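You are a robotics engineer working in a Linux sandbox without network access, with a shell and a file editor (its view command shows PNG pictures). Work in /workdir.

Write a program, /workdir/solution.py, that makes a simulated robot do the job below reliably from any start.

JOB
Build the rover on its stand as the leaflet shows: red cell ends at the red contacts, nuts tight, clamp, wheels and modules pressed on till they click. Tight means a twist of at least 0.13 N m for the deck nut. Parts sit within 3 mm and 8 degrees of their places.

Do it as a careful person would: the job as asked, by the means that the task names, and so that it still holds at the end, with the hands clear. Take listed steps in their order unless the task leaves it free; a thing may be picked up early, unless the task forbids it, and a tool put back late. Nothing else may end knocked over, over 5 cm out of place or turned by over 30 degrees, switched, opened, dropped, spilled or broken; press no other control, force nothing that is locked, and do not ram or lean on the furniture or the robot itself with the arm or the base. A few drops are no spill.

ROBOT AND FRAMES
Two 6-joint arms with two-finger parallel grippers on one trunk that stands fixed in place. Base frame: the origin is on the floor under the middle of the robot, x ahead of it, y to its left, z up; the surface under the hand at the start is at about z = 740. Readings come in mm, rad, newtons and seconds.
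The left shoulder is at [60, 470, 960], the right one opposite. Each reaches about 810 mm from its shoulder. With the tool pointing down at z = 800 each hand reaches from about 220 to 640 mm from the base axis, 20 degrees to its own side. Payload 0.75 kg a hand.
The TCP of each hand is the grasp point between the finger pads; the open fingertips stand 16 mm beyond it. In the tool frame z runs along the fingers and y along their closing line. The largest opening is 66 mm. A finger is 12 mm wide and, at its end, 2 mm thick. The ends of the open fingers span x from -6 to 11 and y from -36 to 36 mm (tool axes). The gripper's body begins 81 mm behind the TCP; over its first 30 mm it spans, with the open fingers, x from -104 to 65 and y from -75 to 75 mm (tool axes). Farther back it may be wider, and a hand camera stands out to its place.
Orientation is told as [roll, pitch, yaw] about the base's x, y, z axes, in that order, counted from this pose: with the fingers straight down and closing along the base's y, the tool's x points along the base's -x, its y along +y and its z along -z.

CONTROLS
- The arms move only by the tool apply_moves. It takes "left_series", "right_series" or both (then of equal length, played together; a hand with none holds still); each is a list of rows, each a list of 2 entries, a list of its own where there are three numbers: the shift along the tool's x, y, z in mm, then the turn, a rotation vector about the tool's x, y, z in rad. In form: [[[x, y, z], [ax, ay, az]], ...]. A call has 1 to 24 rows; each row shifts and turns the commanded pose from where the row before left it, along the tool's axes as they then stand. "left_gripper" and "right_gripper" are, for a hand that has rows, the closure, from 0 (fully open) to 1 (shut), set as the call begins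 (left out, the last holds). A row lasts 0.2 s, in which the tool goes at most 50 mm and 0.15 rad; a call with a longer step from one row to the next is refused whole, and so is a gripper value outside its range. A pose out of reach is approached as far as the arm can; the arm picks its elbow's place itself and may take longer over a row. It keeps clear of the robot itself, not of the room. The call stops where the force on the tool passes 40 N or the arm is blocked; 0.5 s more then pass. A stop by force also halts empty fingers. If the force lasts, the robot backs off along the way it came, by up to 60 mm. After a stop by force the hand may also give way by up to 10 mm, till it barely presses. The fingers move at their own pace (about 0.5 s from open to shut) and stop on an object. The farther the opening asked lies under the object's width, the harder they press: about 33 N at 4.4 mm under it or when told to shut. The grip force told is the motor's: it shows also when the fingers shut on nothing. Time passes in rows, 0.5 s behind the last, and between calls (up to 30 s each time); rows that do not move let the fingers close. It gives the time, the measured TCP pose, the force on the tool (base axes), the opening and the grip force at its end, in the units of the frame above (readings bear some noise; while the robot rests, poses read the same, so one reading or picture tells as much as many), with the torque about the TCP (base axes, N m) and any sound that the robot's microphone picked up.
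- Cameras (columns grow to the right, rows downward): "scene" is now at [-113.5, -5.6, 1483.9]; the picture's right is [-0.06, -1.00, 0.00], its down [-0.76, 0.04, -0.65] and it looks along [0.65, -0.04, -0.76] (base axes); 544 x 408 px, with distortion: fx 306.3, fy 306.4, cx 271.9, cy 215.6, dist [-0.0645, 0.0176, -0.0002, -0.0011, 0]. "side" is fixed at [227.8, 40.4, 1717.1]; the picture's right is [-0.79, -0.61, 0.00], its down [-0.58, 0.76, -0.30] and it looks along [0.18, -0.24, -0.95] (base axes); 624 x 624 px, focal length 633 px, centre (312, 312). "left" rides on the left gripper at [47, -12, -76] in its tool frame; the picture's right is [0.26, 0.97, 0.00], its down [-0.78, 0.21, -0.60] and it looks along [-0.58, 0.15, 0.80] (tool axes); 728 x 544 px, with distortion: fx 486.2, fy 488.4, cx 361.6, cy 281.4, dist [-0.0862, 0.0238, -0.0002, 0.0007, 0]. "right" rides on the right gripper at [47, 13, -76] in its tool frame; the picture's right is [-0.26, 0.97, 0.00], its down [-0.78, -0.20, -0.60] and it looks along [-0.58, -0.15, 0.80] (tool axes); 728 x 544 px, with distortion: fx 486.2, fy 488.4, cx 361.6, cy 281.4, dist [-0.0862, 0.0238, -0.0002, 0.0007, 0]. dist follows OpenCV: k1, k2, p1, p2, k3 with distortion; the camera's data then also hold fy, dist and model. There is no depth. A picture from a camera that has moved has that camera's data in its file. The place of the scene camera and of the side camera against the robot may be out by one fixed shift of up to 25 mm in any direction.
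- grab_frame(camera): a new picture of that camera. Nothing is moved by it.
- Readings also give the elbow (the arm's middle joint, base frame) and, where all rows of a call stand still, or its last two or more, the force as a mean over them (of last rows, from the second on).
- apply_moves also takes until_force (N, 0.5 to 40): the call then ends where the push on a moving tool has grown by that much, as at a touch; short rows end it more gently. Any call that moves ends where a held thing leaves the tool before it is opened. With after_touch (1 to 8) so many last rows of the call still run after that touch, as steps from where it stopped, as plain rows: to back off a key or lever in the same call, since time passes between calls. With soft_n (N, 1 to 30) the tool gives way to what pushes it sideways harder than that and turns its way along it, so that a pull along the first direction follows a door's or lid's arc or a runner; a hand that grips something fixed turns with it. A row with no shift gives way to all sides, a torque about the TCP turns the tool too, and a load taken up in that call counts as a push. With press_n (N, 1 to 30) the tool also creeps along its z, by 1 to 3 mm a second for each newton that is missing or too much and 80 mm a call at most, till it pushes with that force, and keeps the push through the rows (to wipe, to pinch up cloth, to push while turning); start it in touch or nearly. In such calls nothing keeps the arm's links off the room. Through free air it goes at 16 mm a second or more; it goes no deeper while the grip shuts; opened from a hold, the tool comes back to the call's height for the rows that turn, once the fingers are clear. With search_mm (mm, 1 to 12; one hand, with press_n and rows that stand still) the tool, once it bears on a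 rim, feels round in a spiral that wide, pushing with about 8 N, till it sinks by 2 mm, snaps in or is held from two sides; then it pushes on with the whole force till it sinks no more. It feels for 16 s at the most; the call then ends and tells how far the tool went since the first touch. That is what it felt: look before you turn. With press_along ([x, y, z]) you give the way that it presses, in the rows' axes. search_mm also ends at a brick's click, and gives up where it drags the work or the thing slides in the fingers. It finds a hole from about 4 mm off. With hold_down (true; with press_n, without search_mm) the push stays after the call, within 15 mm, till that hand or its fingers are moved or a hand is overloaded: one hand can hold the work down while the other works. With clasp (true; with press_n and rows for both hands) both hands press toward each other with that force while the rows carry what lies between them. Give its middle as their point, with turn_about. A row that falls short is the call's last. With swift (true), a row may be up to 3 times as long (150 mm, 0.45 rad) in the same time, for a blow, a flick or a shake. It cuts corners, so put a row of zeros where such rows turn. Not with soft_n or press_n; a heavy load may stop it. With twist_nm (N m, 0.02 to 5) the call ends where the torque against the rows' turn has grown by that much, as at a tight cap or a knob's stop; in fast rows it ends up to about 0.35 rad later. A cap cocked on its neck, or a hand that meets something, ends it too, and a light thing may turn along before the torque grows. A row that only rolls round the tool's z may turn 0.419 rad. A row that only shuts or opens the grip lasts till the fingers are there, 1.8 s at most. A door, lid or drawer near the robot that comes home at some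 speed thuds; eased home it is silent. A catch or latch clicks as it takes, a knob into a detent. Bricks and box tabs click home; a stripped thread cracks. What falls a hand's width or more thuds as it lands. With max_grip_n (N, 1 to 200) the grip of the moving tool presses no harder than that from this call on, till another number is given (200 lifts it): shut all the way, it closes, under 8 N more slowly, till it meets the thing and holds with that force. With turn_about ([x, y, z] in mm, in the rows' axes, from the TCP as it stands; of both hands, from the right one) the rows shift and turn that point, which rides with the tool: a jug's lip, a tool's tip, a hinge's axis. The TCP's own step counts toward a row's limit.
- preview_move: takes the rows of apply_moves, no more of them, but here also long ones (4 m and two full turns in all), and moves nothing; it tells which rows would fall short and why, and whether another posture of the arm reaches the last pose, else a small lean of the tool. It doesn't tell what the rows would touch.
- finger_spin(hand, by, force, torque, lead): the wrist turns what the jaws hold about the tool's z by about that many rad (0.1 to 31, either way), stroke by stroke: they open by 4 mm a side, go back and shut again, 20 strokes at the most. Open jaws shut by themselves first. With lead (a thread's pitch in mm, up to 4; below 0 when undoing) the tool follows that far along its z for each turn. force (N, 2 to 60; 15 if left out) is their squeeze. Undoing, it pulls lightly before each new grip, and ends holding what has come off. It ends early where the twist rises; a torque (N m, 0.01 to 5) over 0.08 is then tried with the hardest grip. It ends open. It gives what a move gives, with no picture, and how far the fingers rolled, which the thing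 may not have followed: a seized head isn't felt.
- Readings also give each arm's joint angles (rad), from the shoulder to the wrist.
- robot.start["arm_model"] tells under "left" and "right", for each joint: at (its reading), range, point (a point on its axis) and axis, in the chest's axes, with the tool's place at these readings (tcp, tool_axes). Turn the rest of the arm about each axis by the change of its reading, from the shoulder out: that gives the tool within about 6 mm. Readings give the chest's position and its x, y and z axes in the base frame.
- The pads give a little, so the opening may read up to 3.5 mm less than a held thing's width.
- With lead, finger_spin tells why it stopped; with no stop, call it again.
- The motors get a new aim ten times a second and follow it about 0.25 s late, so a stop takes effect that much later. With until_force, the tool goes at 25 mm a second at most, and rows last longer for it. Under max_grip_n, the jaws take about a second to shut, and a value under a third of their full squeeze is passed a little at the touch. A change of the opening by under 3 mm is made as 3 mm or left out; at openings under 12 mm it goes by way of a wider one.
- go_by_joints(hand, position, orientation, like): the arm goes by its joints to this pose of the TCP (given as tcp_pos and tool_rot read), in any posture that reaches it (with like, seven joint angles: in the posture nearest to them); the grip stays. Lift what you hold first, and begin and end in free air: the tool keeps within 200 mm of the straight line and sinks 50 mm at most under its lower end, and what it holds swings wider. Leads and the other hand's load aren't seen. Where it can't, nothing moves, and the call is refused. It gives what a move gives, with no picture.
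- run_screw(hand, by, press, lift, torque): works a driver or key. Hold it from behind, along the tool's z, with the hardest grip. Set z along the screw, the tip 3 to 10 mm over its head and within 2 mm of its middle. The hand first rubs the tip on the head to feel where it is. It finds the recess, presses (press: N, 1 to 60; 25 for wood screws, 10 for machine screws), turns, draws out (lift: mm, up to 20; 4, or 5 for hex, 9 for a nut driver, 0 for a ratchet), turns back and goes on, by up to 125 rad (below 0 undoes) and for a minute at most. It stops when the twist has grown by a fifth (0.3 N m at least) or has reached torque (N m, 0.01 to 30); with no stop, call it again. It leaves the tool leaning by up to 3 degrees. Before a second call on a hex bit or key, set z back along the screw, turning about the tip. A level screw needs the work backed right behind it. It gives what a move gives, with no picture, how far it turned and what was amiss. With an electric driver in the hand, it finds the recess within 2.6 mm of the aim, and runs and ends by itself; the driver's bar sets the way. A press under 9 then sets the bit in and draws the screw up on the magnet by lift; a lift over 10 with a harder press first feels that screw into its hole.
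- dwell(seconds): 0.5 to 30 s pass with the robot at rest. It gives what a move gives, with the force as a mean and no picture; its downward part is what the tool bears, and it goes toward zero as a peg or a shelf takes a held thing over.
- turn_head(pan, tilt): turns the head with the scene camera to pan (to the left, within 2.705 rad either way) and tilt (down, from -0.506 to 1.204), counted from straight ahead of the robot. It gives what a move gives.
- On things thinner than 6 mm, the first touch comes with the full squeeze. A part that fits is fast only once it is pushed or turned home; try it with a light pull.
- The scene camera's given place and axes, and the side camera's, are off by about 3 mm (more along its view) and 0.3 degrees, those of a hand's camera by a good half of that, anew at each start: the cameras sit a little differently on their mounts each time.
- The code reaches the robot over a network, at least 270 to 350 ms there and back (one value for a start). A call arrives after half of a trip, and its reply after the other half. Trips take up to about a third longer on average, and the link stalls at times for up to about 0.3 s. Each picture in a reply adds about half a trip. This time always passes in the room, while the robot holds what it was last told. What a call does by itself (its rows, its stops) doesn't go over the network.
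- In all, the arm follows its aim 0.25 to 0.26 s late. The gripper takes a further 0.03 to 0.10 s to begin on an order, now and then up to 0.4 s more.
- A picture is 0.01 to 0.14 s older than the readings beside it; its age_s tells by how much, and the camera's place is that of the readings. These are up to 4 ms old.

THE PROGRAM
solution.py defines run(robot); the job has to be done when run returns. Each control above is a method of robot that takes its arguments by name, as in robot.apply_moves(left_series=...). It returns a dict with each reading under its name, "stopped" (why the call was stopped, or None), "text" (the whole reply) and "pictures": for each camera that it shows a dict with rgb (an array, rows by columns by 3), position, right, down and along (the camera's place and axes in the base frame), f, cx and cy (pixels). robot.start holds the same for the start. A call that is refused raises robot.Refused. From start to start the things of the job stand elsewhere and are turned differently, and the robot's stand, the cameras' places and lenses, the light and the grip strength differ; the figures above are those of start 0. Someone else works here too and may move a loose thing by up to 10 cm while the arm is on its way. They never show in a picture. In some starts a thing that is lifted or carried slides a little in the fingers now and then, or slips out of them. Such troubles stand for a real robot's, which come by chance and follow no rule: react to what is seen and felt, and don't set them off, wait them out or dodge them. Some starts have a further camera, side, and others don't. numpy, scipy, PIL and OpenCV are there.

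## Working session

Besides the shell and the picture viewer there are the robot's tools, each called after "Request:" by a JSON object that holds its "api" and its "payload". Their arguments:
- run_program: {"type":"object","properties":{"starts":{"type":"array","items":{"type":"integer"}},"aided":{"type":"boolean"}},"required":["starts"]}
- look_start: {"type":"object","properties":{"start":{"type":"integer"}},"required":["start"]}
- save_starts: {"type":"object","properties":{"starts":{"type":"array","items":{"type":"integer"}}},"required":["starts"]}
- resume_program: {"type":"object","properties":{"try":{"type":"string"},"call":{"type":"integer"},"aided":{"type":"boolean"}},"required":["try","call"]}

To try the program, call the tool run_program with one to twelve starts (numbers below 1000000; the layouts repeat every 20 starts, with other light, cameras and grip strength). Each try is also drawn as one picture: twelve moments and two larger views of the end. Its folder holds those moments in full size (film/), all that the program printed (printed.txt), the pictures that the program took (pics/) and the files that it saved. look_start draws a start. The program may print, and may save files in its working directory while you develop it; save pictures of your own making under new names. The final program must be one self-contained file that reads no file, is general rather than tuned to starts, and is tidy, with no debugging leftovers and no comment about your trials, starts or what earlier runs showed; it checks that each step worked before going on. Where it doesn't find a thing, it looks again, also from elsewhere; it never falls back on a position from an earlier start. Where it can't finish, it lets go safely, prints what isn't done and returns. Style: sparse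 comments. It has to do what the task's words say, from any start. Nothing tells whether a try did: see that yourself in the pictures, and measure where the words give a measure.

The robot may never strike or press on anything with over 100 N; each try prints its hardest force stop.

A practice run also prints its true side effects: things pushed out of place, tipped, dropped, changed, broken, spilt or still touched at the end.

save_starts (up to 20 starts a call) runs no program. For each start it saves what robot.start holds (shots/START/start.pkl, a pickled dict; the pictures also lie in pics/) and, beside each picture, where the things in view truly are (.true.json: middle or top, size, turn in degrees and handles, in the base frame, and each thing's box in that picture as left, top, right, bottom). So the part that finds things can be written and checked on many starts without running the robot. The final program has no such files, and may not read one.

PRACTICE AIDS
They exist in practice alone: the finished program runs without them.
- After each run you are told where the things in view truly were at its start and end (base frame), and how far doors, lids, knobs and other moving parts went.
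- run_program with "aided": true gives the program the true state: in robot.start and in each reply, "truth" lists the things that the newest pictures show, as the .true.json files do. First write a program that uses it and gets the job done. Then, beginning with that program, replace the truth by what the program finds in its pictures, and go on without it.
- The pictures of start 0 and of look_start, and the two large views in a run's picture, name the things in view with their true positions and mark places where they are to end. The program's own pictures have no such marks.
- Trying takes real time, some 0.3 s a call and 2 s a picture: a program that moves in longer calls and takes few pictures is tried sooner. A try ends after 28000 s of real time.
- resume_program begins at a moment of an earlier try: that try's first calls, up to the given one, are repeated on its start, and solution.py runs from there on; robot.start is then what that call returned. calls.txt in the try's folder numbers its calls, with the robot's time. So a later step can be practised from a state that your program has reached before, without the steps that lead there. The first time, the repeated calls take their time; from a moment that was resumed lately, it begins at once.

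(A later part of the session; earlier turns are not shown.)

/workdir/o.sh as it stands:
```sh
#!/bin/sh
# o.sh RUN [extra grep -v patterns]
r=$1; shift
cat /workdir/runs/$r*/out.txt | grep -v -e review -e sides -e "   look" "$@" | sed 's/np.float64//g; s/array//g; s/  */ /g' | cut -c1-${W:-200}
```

```bash
cd /workdir; W=170 ./o.sh 023 | tail -n +24
```

```text
444 at grasp [ 0. 0.26 -0.73 0. 0. -0. ] [-2.1 1.5 1.5]
445 width 14.7 15.8
448 load 772 0.55 0.58 [ 0.75 0.49 0.47 -0.15 2.47 -0.8 ] [ 0.9 0.5 0.58 -0.53 -1.55 -0.59]
450 to 15.0 0 16.34 [ 0.43 -0.6 0. ] [ 2.2 -2. -0.2]
451 load 769 0.55 0.58 [ 0.76 0.48 0.44 -0.11 2.54 -0.84] [ 0.92 0.49 0.54 -0.44 -1.58 -0.69]
452 to 12.5 0 13.75 [ 0.95 -0.67 0. ] [-1.8 2.4 1.2]
453 to 10.2 0 8.93 [0.02 0.24 0. ] [-0.8 0.6 0.9]
454 to 8.0 0 8.75 [-0.01 0.27 0. ] [-1.4 0.7 0.9]
455 to 5.5 0 5.56 [-0.46 -0.19 0. ] [-3.1 3.9 1.3]
456 to 2.6 0.0 2.80 [ 0.07 -1.09 0. ] [ 0.2 -0.3 0.4]
457 to -0.2 0.0 0.62 [ 0.68 -1.33 0. ] [ 0.1 -0.4 1.2]
458 load 761 0.55 0.58 [ 0.79 0.48 0.45 0.32 3.32 -0.81] [ 0.93 0.5 0.54 0.15 -0.3 -0.64]
458 seated True ((0.4910701978907426), ([ 0.65, -0.22, 0. ]))
463 inspect (900, (0.57), ([ 0.89, -0.59, 0.34, -3.64, -0.85, -0.9 ])) (900, (0.56), ([ 0.89, -0.57, 0.37, -3.35, -0.65, -0.8 ]))
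463 DONE deck
463 plan nut right True ((0.4644717051389585), 0) [ 0.12 -0.12 -0.98] [-0. 0.17 -0.98] [ 73.39 -33.92 68.1 ] [ 4.99 0. 11.28]
474 at grasp [-0.47 -0.4 -0.46 -0.01 -0. 0. ] [-1.2 0.1 1.6]
475 width 21.1 21.8
479 mark 0 0.00 [0. 0. 0.]
479 load 57 0.59 0.59 [-1.44 0.1 -0.76 0.01 -0.72 0. ] [-1.41 0.11 -0.94 0.49 -3.79 0.09]
481 to 13.5 0 13.69 [-0.92 0.14 0. ] [0.8 0.8 1.6]
482 mark 0 0.00 [0. 0. 0.]
482 load 63 0.54 0.56 [-1.39 0.1 -0.91 0.09 -2.59 0.02] [ -1.23 0.08 -1.36 1.17 -14.57 0.22]
483 to 11.0 0 9.64 [-2.01 0.67 0. ] [0.4 0.7 2.6]
484 to 8.7 0 9.66 [-0.22 0.2 0. ] [-3.2 -2.5 -0.6]
485 to 6.5 0 8.76 [1.29 0.87 0. ] [-1.1 -0.6 1.2]
486 to 4.0 0 5.28 [0.33 0.88 0. ] [-5.9 -3.8 2.5]
487 to 3.8 0.0 5.19 [0.36 0.8 0. ] [ 0.6 -0.3 8.5]
488 to 3.7 0.7 5.19 [0.35 0.8 0. ] [2.1 1.2 9.2]
489 to 3.7 1.4 5.04 [0.48 0.82 0. ] [-0.2 -1.3 12.3]
490 to 3.5 2.1 5.04 [0.42 0.92 0. ] [ 2.7 1.4 10.5]
491 to 3.5 2.1 5.20 [0.34 0.9 0. ] [0.9 2.1 6.1]
492 to 3.7 2.1 4.99 [0.45 0.9 0. ] [-9.1 -6.5 4.9]
493 to 3.5 2.1 4.97 [0.36 0.84 0. ] [4.2 2.7 5.6]
494 mark 0 0.00 [0. 0. 0.]
494 load 61 0.42 0.59 [-1.69 -0.03 -1.15 0.23 4.78 0.04] [-1.56 -0.02 -1.73 0.83 49.88 0.12]
495 to 3.5 2.1 5.00 [-0.25 -0.29 0. ] [-8.2 -5. 5.8]
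496 to 3.5 2.1 4.99 [-0.14 -0.18 0. ] [-4. -5.1 9.2]
497 to 3.5 2.1 4.91 [-0.2 -0.11 0. ] [2.2 2. 6.4]
498 to 3.4 2.1 4.88 [-0.11 0.01 0. ] [-10.5 -6.7 5.6]
499 to 3.4 2.1 5.07 [-0.15 0.02 0. ] [-4.7 -3. 4.6]
500 to 3.6 2.1 4.89 [-0.19 0.02 0. ] [-6.6 -2.7 3.6]
501 to 3.4 2.1 5.01 [-0.04 0.17 0. ] [-10. -8. 5.5]
502 to 3.5 2.1 5.06 [-0.2 0.05 0. ] [5.5 2.6 7. ]
503 to 3.6 2.1 5.02 [0.02 0.2 0. ] [-11. -7. 5.6]
504 to 3.5 2.1 4.96 [0.12 0.31 0. ] [-6.8 -7. 10.6]
505 to 3.5 2.1 4.90 [-0.05 0.13 0. ] [3. 2.6 7. ]
506 mark 0 0.00 [0. 0. 0.]
506 load 60 0.03 0.60 [-0.57 0.49 -0.25 -0.05 -0.02 -0.01] [-1.58 -0.08 -1.89 0.76 47.89 0.11]
506 seated False ((5.870548514327979), ([-0.08, 0.26, 0. ]))
511 mark 0 0.00 [0. 0. 0.]
511 inspect (91, (0.36), ([ 0.8 , -0.64, 0.14, 0.16, 1.75, 0. ])) (93, (0.57), ([ 0.31, -0.18, 4.77, -2.13, 49.78, 0.11]))
511 FAILED nut
512 [([486.0, -173.0, 820.0], 100.0, 0)] [ 73.86 -33.92 72.87] [ 74.04 -33.61 68.1 ]
512 stroke 24 [ 0. 0. -1.]
523 grip 6 start [ 0.56 0.96 -0.53] end [-0.03 0.52 -0.42] t6 -0.026 / -0.029 w 21.4 [-2.3 -1.8 0. ] [([486.0, -173.0, 819.0], -30.0, 0)]
529 grip 6 start [0.22 1.14 0.12] end [-0.28 0.45 0.85] t6 -0.019 / -0.028 w 20.8 [-4.1 -1.5 0.5] [([485.0, -173.0, 819.0], -158.0, 0)]
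533 grip 6 start [-0.24 -0.54 -0.77] end [-0.17 0.33 -0.92] t6 -0.008 / -0.041 w 21.4 [ 4.5 2.7 -0.7] [([485.0, -174.0, 819.0], 74.0, 0)]
538 grip 6 start [-0.58 -0.05 -0.45] end [-0.36 -0.06 -0.63] t6 -0.035 / 0.008 w 21.4 [-3. -1.1 -0.3] [([485.0, -174.0, 818.0], -54.0, 0)]
541 grip 6 start [ 0.5 -0.23 -0.36] end [-0.26 -0.23 -0.4 ] t6 -0.013 / -0.040 w 20.8 [-2.1 -0.5 0. ] [([485.0, -174.0, 818.0], 175.0, 0)]
544 grip 6 start [ 0.23 -0.9 -0.14] end [-0.25 0.23 -0.01] t6 0.015 / -0.004 w 21.4 [-0.9 -0.3 0.6] [([485.0, -174.0, 818.0], 47.0, 0)]
547 grip 6 start [ 0.12 -0.63 0.12] end [-0.3 -0.02 0.06] t6 0.006 / -0.038 w 21.4 [-2.7 -1.3 -0.1] [([485.0, -174.0, 818.0], -82.0, 0)]
551 grip 6 start [0.1 0.18 0.28] end [-0.09 0.87 0.38] t6 -0.010 / -0.026 w 21.4 [-0.8 -0.9 -0.5] [([485.0, -173.0, 817.0], 150.0, 0)]
555 grip 6 start [-0.36 0.2 0.55] end [-0.03 0.63 0.42] t6 0.032 / -0.047 w 21.1 [0. 1. 0.5] [([485.0, -174.0, 817.0], 23.0, 0)]
559 grip 6 start [0.26 0.01 0.7 ] end [-0.41 -0.08 0.47] t6 -0.044 / -0.007 w 21.4 [ 0. -0.7 1.3] [([485.0, -173.0, 817.0], -104.0, 0)]
562 grip 6 start [-0.47 0.54 0.31] end [0.11 0.94 0.06] t6 -0.015 / 0.004 w 21.4 [ 0.1 -1. 0. ] [([485.0, -173.0, 816.0], 127.0, 0)]
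566 grip 6 start [ 0.55 -0.24 -0.19] end [-0.19 0. -0.32] t6 -0.042 / 0.017 w 21.4 [-2.5 -0.6 -0.2] [([485.0, -173.0, 816.0], -1.0, 0)]
570 grip 6 start [-0.32 -0.21 0. ] end [ 0.11 0.59 -0.37] t6 -0.037 / 0.026 w 21.1 [0. 0.1 4.2] [([485.0, -173.0, 816.0], -127.0, 0)]
576 grip 6 start [-0.55 0.72 -0.94] end [-0.81 -2.07 -1.74] t6 -0.029 / 0.018 w 20.8 [-3.3 -2.2 2.6] [([486.0, -173.0, 816.0], 119.0, 0)]
581 grip 6 start [-0.24 0.15 0.91] end [-0.29 0.4 0.89] t6 0.003 / -0.026 w 21.1 [-2.1 -2.2 0.6] [([486.0, -173.0, 815.0], -8.0, 0)]
587 grip 6 start [0.79 0.99 1. ] end [-0.38 0.21 1.19] t6 -0.011 / 0.034 w 21.4 [-3.6 -2. -0.2] [([486.0, -173.0, 815.0], -137.0, 0)]
592 grip 6 start [-0.02 -0.11 -0.31] end [ 0.02 0.58 -0.25] t6 -0.063 / 0.001 w 21.8 [1.3 0.8 0. ] [([485.0, -174.0, 815.0], 105.0, 0)]
595 grip 6 start [-0.53 -0.35 -0.12] end [-0.19 0.61 0.25] t6 -0.065 / 0.003 w 21.8 [ 0.2 0.2 -0.4] [([485.0, -174.0, 815.0], 76.0, 0)]
600 grip 6 start [-0.62 -0.11 0.13] end [-2.35 -6.22 -0.92] t6 -0.106 / -0.007 w 19.2 [-4.7 -5.1 4.9] [([485.0, -173.0, 815.0], 74.0, 0)]
604 grip 8 start [ 0.12 -0.28 0.55] end [ 0.17 -12.18 0.56] t6 -0.269 / 0.023 w 19.2 [-15.2 -13.1 11.5] [([486.0, -173.0, 815.0], 73.0, 0)]
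608 grip 10 start [ 0.55 -0.03 0.58] end [-0.74 -2.02 -1.72] t6 -0.124 / -0.008 w 21.8 [-4.3 -4. 3.3] [([485.0, -174.0, 815.0], 68.0, 0)]
614 grip 13 start [-0.23 0.6 1.86] end [-3.83 -8.9 -3.49] t6 -0.182 / -0.016 w 16.6 [-10. -8.2 6.7] [([486.0, -173.0, 815.0], 60.0, 0)]
620 grip 16 start [0.75 0.24 1.37] end [-3.25 -9.09 -0.25] t6 -0.154 / 0.032 w 14.7 [-8.2 -7.4 6.6] [([485.0, -173.0, 815.0], 57.0, 0)]
623 >> apply_moves stopped in row 12 (right hand): the held thing left the tool; the commanded pose is now the measured one []
623 Traceback (most recent call last):
 File "solution.py", line 2057, in run
 w.sweep(hand, T, wait=5, width=0, max_grip_n=grips[stalls])
 ~~~~~~~^^^^^^^^^^^^^^^^^^^^^^^^^^^^^^^^^^^^^^^^^^^^^^^^^^^^
 File "solution.py", line 1914, in sweep
 hand.arm.roll(hand.joints(tools[-1])[5] - hand.arm.q[5], **options)
 ~~~~~~~~~~~~~^^^^^^^^^^^^^^^^^^^^^^^^^^^^^^^^^^^^^^^^^^^^^^^^^^^^^^
 File "solution.py", line 690, in roll
 self.play_rows([([STILL[0], [0., 0., part]], self.aim @ pose(R=rz(part * (k + 1)))) for k in range(count)], **options)
 ~~~~~~~~~~~~~~^^^^^^^^^^^^^^^^^^^^^^^^^^^^^^^^^^^^^^^^^^^^^^^^^^^^^^^^^^^^^^^^^^^^^^^^^^^^^^^^^^^^^^^^^^^^^^^^^^^^^^^^
 File "solution.py", line 682, in play_rows
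 raise Stopped(reply['stopped'])
<run_path>.Stopped: stopped in row 12 (right hand): the held thing left the tool; the commanded pose is now the measured one
```

```bash
cd /workdir; ls; ls src exp; wc -l src/*
```

```text
ba.py
build.py
cal.py
exp
lib.py
models.py
mont.py
o.sh
parts.py
pics
py
runs
shots
show.py
solution.py
src
start0
sub.py
tmp
exp:
base.py
cfg.json
dev.py
e1.py
e2.py
e3.py
e4.py
e5.py
r1.py
r2.py
r3.py
s1.py
s2.py
s3.py
s4.py
s5.py
s6.py
v1.py

src:
a_geom.py
b_shape.py
c_vision.py
d_arm.py
e_kit.py
f_world.py
g_plan.py
h_bench.py
i_work.py
  132 src/a_geom.py
  153 src/b_shape.py
  236 src/c_vision.py
  235 src/d_arm.py
  162 src/e_kit.py
  303 src/f_world.py
  246 src/g_plan.py
  201 src/h_bench.py
  309 src/i_work.py
 1977 total
```

```bash
cd /workdir; cat src/i_work.py
```

```text
# ---------------------------------------------------------------- picking and placing

class Moved(Trouble):
    """A part is not where it was taken to be."""


class Seat:
    """A part's place on its host (None: the chassis).

    The part comes in against `way`; `entry` mm before its place its `tip` may first touch. It is pushed with up to
    `push` N, at a `slant` that keeps the rover from tipping. The `mark` is what it goes onto, as seen from the place.
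    """

    def __init__(self, name, kind, T, entry, tip, push, host=None, mark=None, way=EZ, slant=0 * EZ):
        self.name, self.kind, self.T, self.entry, self.tip, self.push = name, kind, T, entry, tip, push
        self.host, self.mark, self.way, self.slant = host, mark, way, slant
        self.clicks, self.part = push > 20, None


class Worker(Bench):
    def goal(self, seat):
        return (seat.host.part if seat.host else self.chassis).T @ seat.T

    def steer(self, hand, tool, point=(0, 0, 10), way=EZ, levers=(15, 15), free=True, force=None):
        """One small move toward a tool pose; errors along a way count less."""
        R = hand.base[:3, :3]
        along = np.outer(way @ R, way @ R)
        across = np.eye(3) - along
        hand.arm.nudge(hand.joints(tool), point, block_diag(across + .4 * along, levers[0] * across + levers[1] * along),
                       free, None if force is None else force @ R)

    def glide(self, hand, tool, pace=12., free=True):
        """A straight move at an easy pace."""
        here, before = hand.tool(), hand.arm.q
        parts = np.linspace(0, 1, 2 + int(norm(tool[:3, 3] - here[:3, 3]) / 15))[1:]
        hand.arm.slide([hand.joints(blend(here, tool, f)) for f in parts], pace)
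        if free:
            hand.arm.learn(before, True)

    def opening(self, part, tool, width):
        """A wide opening that still clears the things around."""
        relief = self.relief(part)
        for gap in (16, 12, 9, 7):
            if crowding(relief, tool[None], width, min(width + gap + 1, WIDEST))[0] < 0:
                return min(width + gap, WIDEST)
        return width + 5

    def back_off(self, hand, distance=45.):
        here = hand.tool()
        for lean in (0, .5, 1):
            tool = shifted(here, unit(-here[:3, 2] + lean * EZ) * distance)
            if strain(hand, tool[None])[0] < np.inf:
                return self.glide(hand, tool, 15., False)
        self.glide(hand, here @ pose([0, 0, -15]), free=False)

    def lose(self, part, views=()):
        """Forgets where a part is and looks for it."""
        self.parts.remove(part)
        self.search_near(part.kind, part.T[:3, 3], views)
        raise Moved(f'the {part.kind.name} had moved')

    def pick(self, hand, part, g):
        grasps, arm = grasps_of(part.kind), hand.arm
        G, width, planned = grasps.poses[g], grasps.width[g], part.T
        self.use(hand)
        if arm.width < WIDEST - 3:
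            arm.open_to(WIDEST, 1)
        for back in (part.kind.girth / 4 + 65, 32):
            tool = part.T @ G @ pose([0, 0, -back])
            if back > 40:
                self.go(hand, tool if strain(hand, tool[None])[0] < np.inf else part.T @ G @ pose([0, 0, -40]))
            else:
                if crowding(self.relief(part), tool[None], WIDEST, WIDEST, 1)[0] > -2:
                    arm.open_to(width + 16, 1)
                self.glide(hand, tool, 20.)
            view = self.look(hand)
            if not self.review(part, view):
                self.back_off(hand)
                self.lose(part, [view])
            distance, turn = part.kind.off(part.T, planned)
            if distance > 6 or turn > .15:
                self.back_off(hand, 25)
                raise Moved(f'the {part.kind.name} lay otherwise')
        tool = part.T @ G
        if crowding(self.relief(part), tool[None], width, width + 4)[0] > 1.5:
            raise Moved(f'no room round the {part.kind.name}')
        arm.open_to(self.opening(part, tool, width), 1)
        self.glide(hand, tool @ pose([0, 0, -13]))
        for back in (8, 3.5, 0, 0, 0):
            miss = change(hand.tool(), tool)
            if back or norm(miss[:3]) > .9:
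                self.steer(hand, tool @ pose([0, 0, -back]), way=tool[:3, 2])
        note('at grasp', change(hand.tool(), tool), arm.force)
        arm.open_to(0, 4, max_grip_n=200)
        note('width', arm.width, width)
        if not width - 5 < arm.width < width + 2:
            arm.open_to(width + 10)
            self.back_off(hand)
            part.views = []
            raise Moved(f'the {part.kind.name} was not caught')
        self.take_up(hand, part, grasps.pinch[g])
        self.glide(hand, shifted(hand.tool(), EZ * max(25, self.relief().under(part.T[:3, 3], 3) + 12)), 8., False)

    def take_up(self, hand, part, pinch):
        """Notes how a part sits in the hand, squared and centred by the fingers."""
        middle, closing, width = part.kind.pinches[pinch]
        grip = inv(hand.tool()) @ part.T
        R, centre = grip[:3, :3], apply(grip, middle)
        across = EY - R[:, 2] * R[1, 2] if part.kind.round or part.kind is DECK else R @ closing * np.sign(R[1] @ closing)
        R = swing(across, EY) @ R
        hand.load, hand.pinch = part, (centre * [1, 0, 1], width)
        hand.grip = hand.first_grip = pose(centre * [1, 0, 1] - R @ middle, R)

    def feel_load(self, hand, view):
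        """Finds in a view how the held part sits."""
        part, tool = hand.load, hand.tool()
        if hand.arm.width < hand.pinch[1] - 6:
            raise Stopped(f'the {part.kind.name} has left the fingers')
        others = self.finder.fixed + self.bodies(part)
        A = adjoint(inv(hand.first_grip) @ pose(hand.pinch[0]))
        firm, slid = (Fit(part.kind.shape, tool @ hand.first_grip, A @ cov @ A.T, [view], others, worth=60)
                      for cov in (spread([.6, .9, .6], [.006, .015, .006]), spread([3, 1, 3], [.012, .12, .012])))
        note('load', firm.count, '%.2f %.2f' % (firm.share, slid.share), *[np.linalg.solve(A, change(tool @ hand.first_grip, f.T)) * [1, 1, 1, 1e3, 1e3, 1e3] for f in (firm, slid)])
        if slid.share > 1.2 * firm.share + .04 + 4 / (slid.count + 1):
            firm, hand.first_grip = slid, inv(tool) @ slid.T
        hand.grip = inv(tool) @ firm.T

    def sense(self, hand, seat):
        """One look at a seat and at the held part."""
        view = self.look(hand)
        if seat and seat.mark:
            goal, others = self.goal(seat), self.finder.fixed + self.bodies()
            fit = Fit(seat.mark, goal, world_spread(goal, [.5, .5, .1], .001), [view], others, worth=40)
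            note('mark', fit.count, '%.2f' % fit.share, fit.T[:3, 3] - goal[:3, 3])
            if fit.count > 12 and fit.share > .3:
                seat.T = seat.T @ pose(change(goal, fit.T)[:3])
        if hand.load:
            self.feel_load(hand, view)
        return view

    def release(self, hand):
        part, arm, width = hand.load, hand.arm, hand.pinch[1]
        part.T, part.views, hand.load = hand.held, [], None
        arm.send([arm.order_for(arm.q)], 4.)
        arm.open_to(self.opening(part, hand.tool(), width - 2))
        self.back_off(hand, 40 + part.kind.girth / 4)
        arm.open_to(WIDEST, 1)

    def set_down(self, hand, T):
        """Lays the held part on the table, to take it anew."""
        part = hand.load
        self.go(hand, shifted(T, 28 * EZ) @ inv(hand.grip), 35.)
        self.sense(hand, None)
        tool = T @ inv(hand.grip)
        self.glide(hand, shifted(tool, 8 * EZ))
        for height in (4, 1, -1.5):
            self.steer(hand, shifted(tool, height * EZ), free=height > 2)
        self.release(hand)
        view = self.look(hand)
        part.merit = 0
        if not self.review(part, view):
            self.lose(part, [view])

    def over(self, hand, seat, height, aside=0.):
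        """The tool pose that holds the part over its seat."""
        goal = seat.kind.nearest(self.goal(seat), self.planned)
        return shifted(goal, seat.way * height + aside) @ inv(hand.grip)

    def tip(self, hand, seat):
        """The held part's tip in the tool's frame, its height over its place, and how far aside it is."""
        goal = seat.kind.nearest(self.goal(seat), hand.held)
        tip = -seat.tip * seat.way @ goal[:3, :3]
        off = apply(hand.held, tip) - apply(goal, tip)
        return apply(hand.grip, tip), off @ seat.way, off - seat.way * (off @ seat.way)

    def line_up(self, hand, seat, height, aside=0., free=True, force=None):
        size = seat.kind.size
        self.steer(hand, self.over(hand, seat, height, aside), self.tip(hand, seat)[0], seat.way,
                   (.6 * size, 3 if seat.kind.round else size), free, force)
        note('  to %.1f' % height, 0 if force is None else '%.1f' % norm(force), '%.2f' % self.tip(hand, seat)[1], self.tip(hand, seat)[2], hand.arm.force)
        return self.tip(hand, seat)[1]

    def enter(self, hand, seat):
        """Brings the held part into the mouth of its seat, feeling round for it if need be."""
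        self.line_up(hand, seat, seat.entry + 6.5)
        self.sense(hand, seat)
        for over in (4, 1.7, -.5, -3):
            height = self.line_up(hand, seat, seat.entry + over, free=over > 1)
        u = unit(np.cross(seat.way, EX))
        v = np.cross(seat.way, u)
        for k in range(18):
            if height < seat.entry - 2.5:
                return True
            if k == 7:
                self.sense(hand, seat)
            aside = (u * np.cos(2.4 * k) + v * np.sin(2.4 * k)) * .45 * np.sqrt(k)
            force = (unit(aside - self.tip(hand, seat)[2]) - seat.way) * min(k / 2, 1.5)
            height = self.line_up(hand, seat, height - 1.5, aside, False, force)
        return False

    def drive(self, hand, seat):
        """Pushes an entered part on, harder and harder, till it is home or goes no farther."""
        _, height, aside = self.tip(hand, seat)
        force, clicks = 0., self.rig.clicks
        if height > 14:
            self.glide(hand, self.over(hand, seat, 7), 6., False)
            height = self.tip(hand, seat)[1]
        while force < 2 * seat.push and height > -7 and norm(self.tip(hand, seat)[2]) < 5:
            before, advance = height, np.clip(height + .3, 1, 3)
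            height = self.line_up(hand, seat, height - advance, aside / 2, False, force * (seat.slant - seat.way))
            if self.rig.clicks > clicks if seat.clicks else height < .7:
                return True
            if hand.base[:3, :3] @ hand.arm.force @ seat.way > seat.push and force > 0:
                break
            if before - height < .3 * advance or height < 0:
                force += max(1.5, seat.push / 7)
        return not seat.clicks and height < 2.5

    def insert(self, hand, seat):
        self.go(hand, self.over(hand, seat, seat.entry + 24), 35.)
        self.sense(hand, seat)
        self.glide(hand, self.over(hand, seat, seat.entry + 10))
        home = self.enter(hand, seat) and self.drive(hand, seat)
        self.sense(hand, seat)
        note('seated', home, self.tip(hand, seat)[1:])
        self.release(hand)

    def inspect(self, hand, seat, part):
        """Whether a part that was let go lies in its seat."""
        view, kind = self.sense(hand, seat), part.kind
        goal = kind.nearest(self.goal(seat), part.T)
        others = self.finder.fixed + self.bodies(part)
        fits = [Fit(kind.shape, T, world_spread(T, shift, turn), [view], others)
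                for T, shift, turn in ((goal, [.5, .5, .3], .01), (part.T, 2., .06))]
        note('inspect', *[(f.count, round(f.share, 2), change(goal, f.T) * [1, 1, 1, 1e3, 1e3, 1e3]) for f in fits])
        fit = fits[int(fits[1].score > 1.1 * fits[0].score + 3)]
        part.T = fit.T
        distance, turn = kind.off(fit.T, goal)
        return fit.share > .3 and distance < 1.8 and turn < .09

    def sweep(self, hand, tools, **options):
        """Swings the tool round a nut; an upright tool only rolls."""
        if tools[0][2, 2] < -.999:
            hand.arm.roll(hand.joints(tools[-1])[5] - hand.arm.q[5], **options)
        else:
            hand.arm.slide([hand.joints(T) for T in tools[1:]], 10., **options)

    def see_face(self, wheel):
        """A wheel's hub can only be told from its cap in a view from the side."""
        centre, axis = wheel.T[:3, 3], wheel.T[:3, 2]
        if all(abs(unit(v.T[:3, 3] - centre) @ axis) < .5 or norm(v.T[:3, 3] - centre) > 260 for v in wheel.views):
            view = self.look(self.turn_to(centre, 190, along=unit(-axis * np.sign(axis @ centre) - EZ)))
            if not self.review(wheel, view):
                self.lose(wheel, [view])

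    def recover(self):
        """Frees a hand that was stopped, and looks for a part that it has lost."""
        hand = self.active
        part = hand.load
        if part and hand.arm.width > hand.pinch[1] - 6:
            return self.glide(hand, shifted(hand.tool(), 25 * EZ), 8., False)
        if part:
            part.T, hand.load = hand.held, None
        self.back_off(hand, 30)
        if part:
            self.lose(part)

    def bring(self, seat):
        """Moves a part for a seat one step on; True once it has been put in."""
        goal = self.goal(seat)
        parts = sorted([p for p in self.parts if p.kind is seat.kind and not p.seat],
                       key=lambda p: norm(p.T[:3, 3] - goal[:3, 3]))
        part = parts[0]
        if part.kind is WHEEL:
            self.see_face(part)
        hand, g, part.T, place, final = plan_carry(self.hands, self.relief(part), part.kind, part.T, goal,
                                                   seat.way * (seat.entry + 24))
        G = grasps_of(part.kind).poses[g]
        note('plan', seat.name, hand.arm.name, final, plan_carry.note, (part.T @ G)[:3, 2], (place @ G)[:3, 2], place[:3, 3], G[:3, 3])
        self.pick(hand, part, g)
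        if not final:
            self.set_down(hand, place)
            return False
        self.planned = place
        self.insert(hand, seat)
        good = self.inspect(hand, seat, part)
        note('DONE' if good else 'FAILED', seat.name)
        seat.part, part.seat = part, seat
        if part.kind is DECK:
            self.top = part
        return True


def seats():
    """The places of all parts, in the leaflet's order."""
    shaft = Shape(rod((0, 0), (-2.3, 9.5), 3, WHITE) + rod((0, 0), (8.2, 15.5), 4.9, YELLOW), bevel=.8)
    motors = [Seat('motor', MOTOR, pose([44, 40 * s, 35.1], rx(PI * (s > 0))), 13, 11, 8) for s in BOTH]
    clamp = Seat('clamp', CLAMP, pose([44.05, 0, 51.1]), 6.5, 5, 32)
    wheels = [Seat('wheel', WHEEL, pose([0, -25.5, 0], rx(-PI / 2)), 10.3, 8, 30, motor, shaft, s * EY, -.3 * EZ)
              for s, motor in zip(BOTH, motors)]
    cells = [Seat('cell', CELL, pose([x, 0, 33.1], rx(-red * PI / 2)), 15, 9, 9) for x, red in CELL_SEATS.items()]
    spacers = [Seat('spacer', SPACER, pose([*at, 41.1]), 42.5, 17, 5, mark=Shape(stud((0, 0), 41.1))) for at in STUDS]
    deck = Seat('deck', DECK, pose([0, 0, 60.1]), 8.5, 2, 8)
    nuts = [Seat('nut', NUT, pose([*at, 68.1]), 7, 8, 5, mark=Shape(stud((0, 0), 68.1))) for at in STUDS]
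    modules = [Seat(kind.name, kind, pose(at), entry, at[2], 32, deck, slant=.25 * EX * (kind is RANGE)) for kind, at, entry in (
        (CONTROLLER, (43, 0, 13.5), 4.4), (DRIVER, (-9, 33, 13.5), 4.4), (SOUNDER, (-9, -34, 11.5), 5), (RANGE, (-57.6, 0, 25), 5.9))]
    return [*motors, clamp, *wheels, *cells, *spacers, deck, *nuts, *modules]
```

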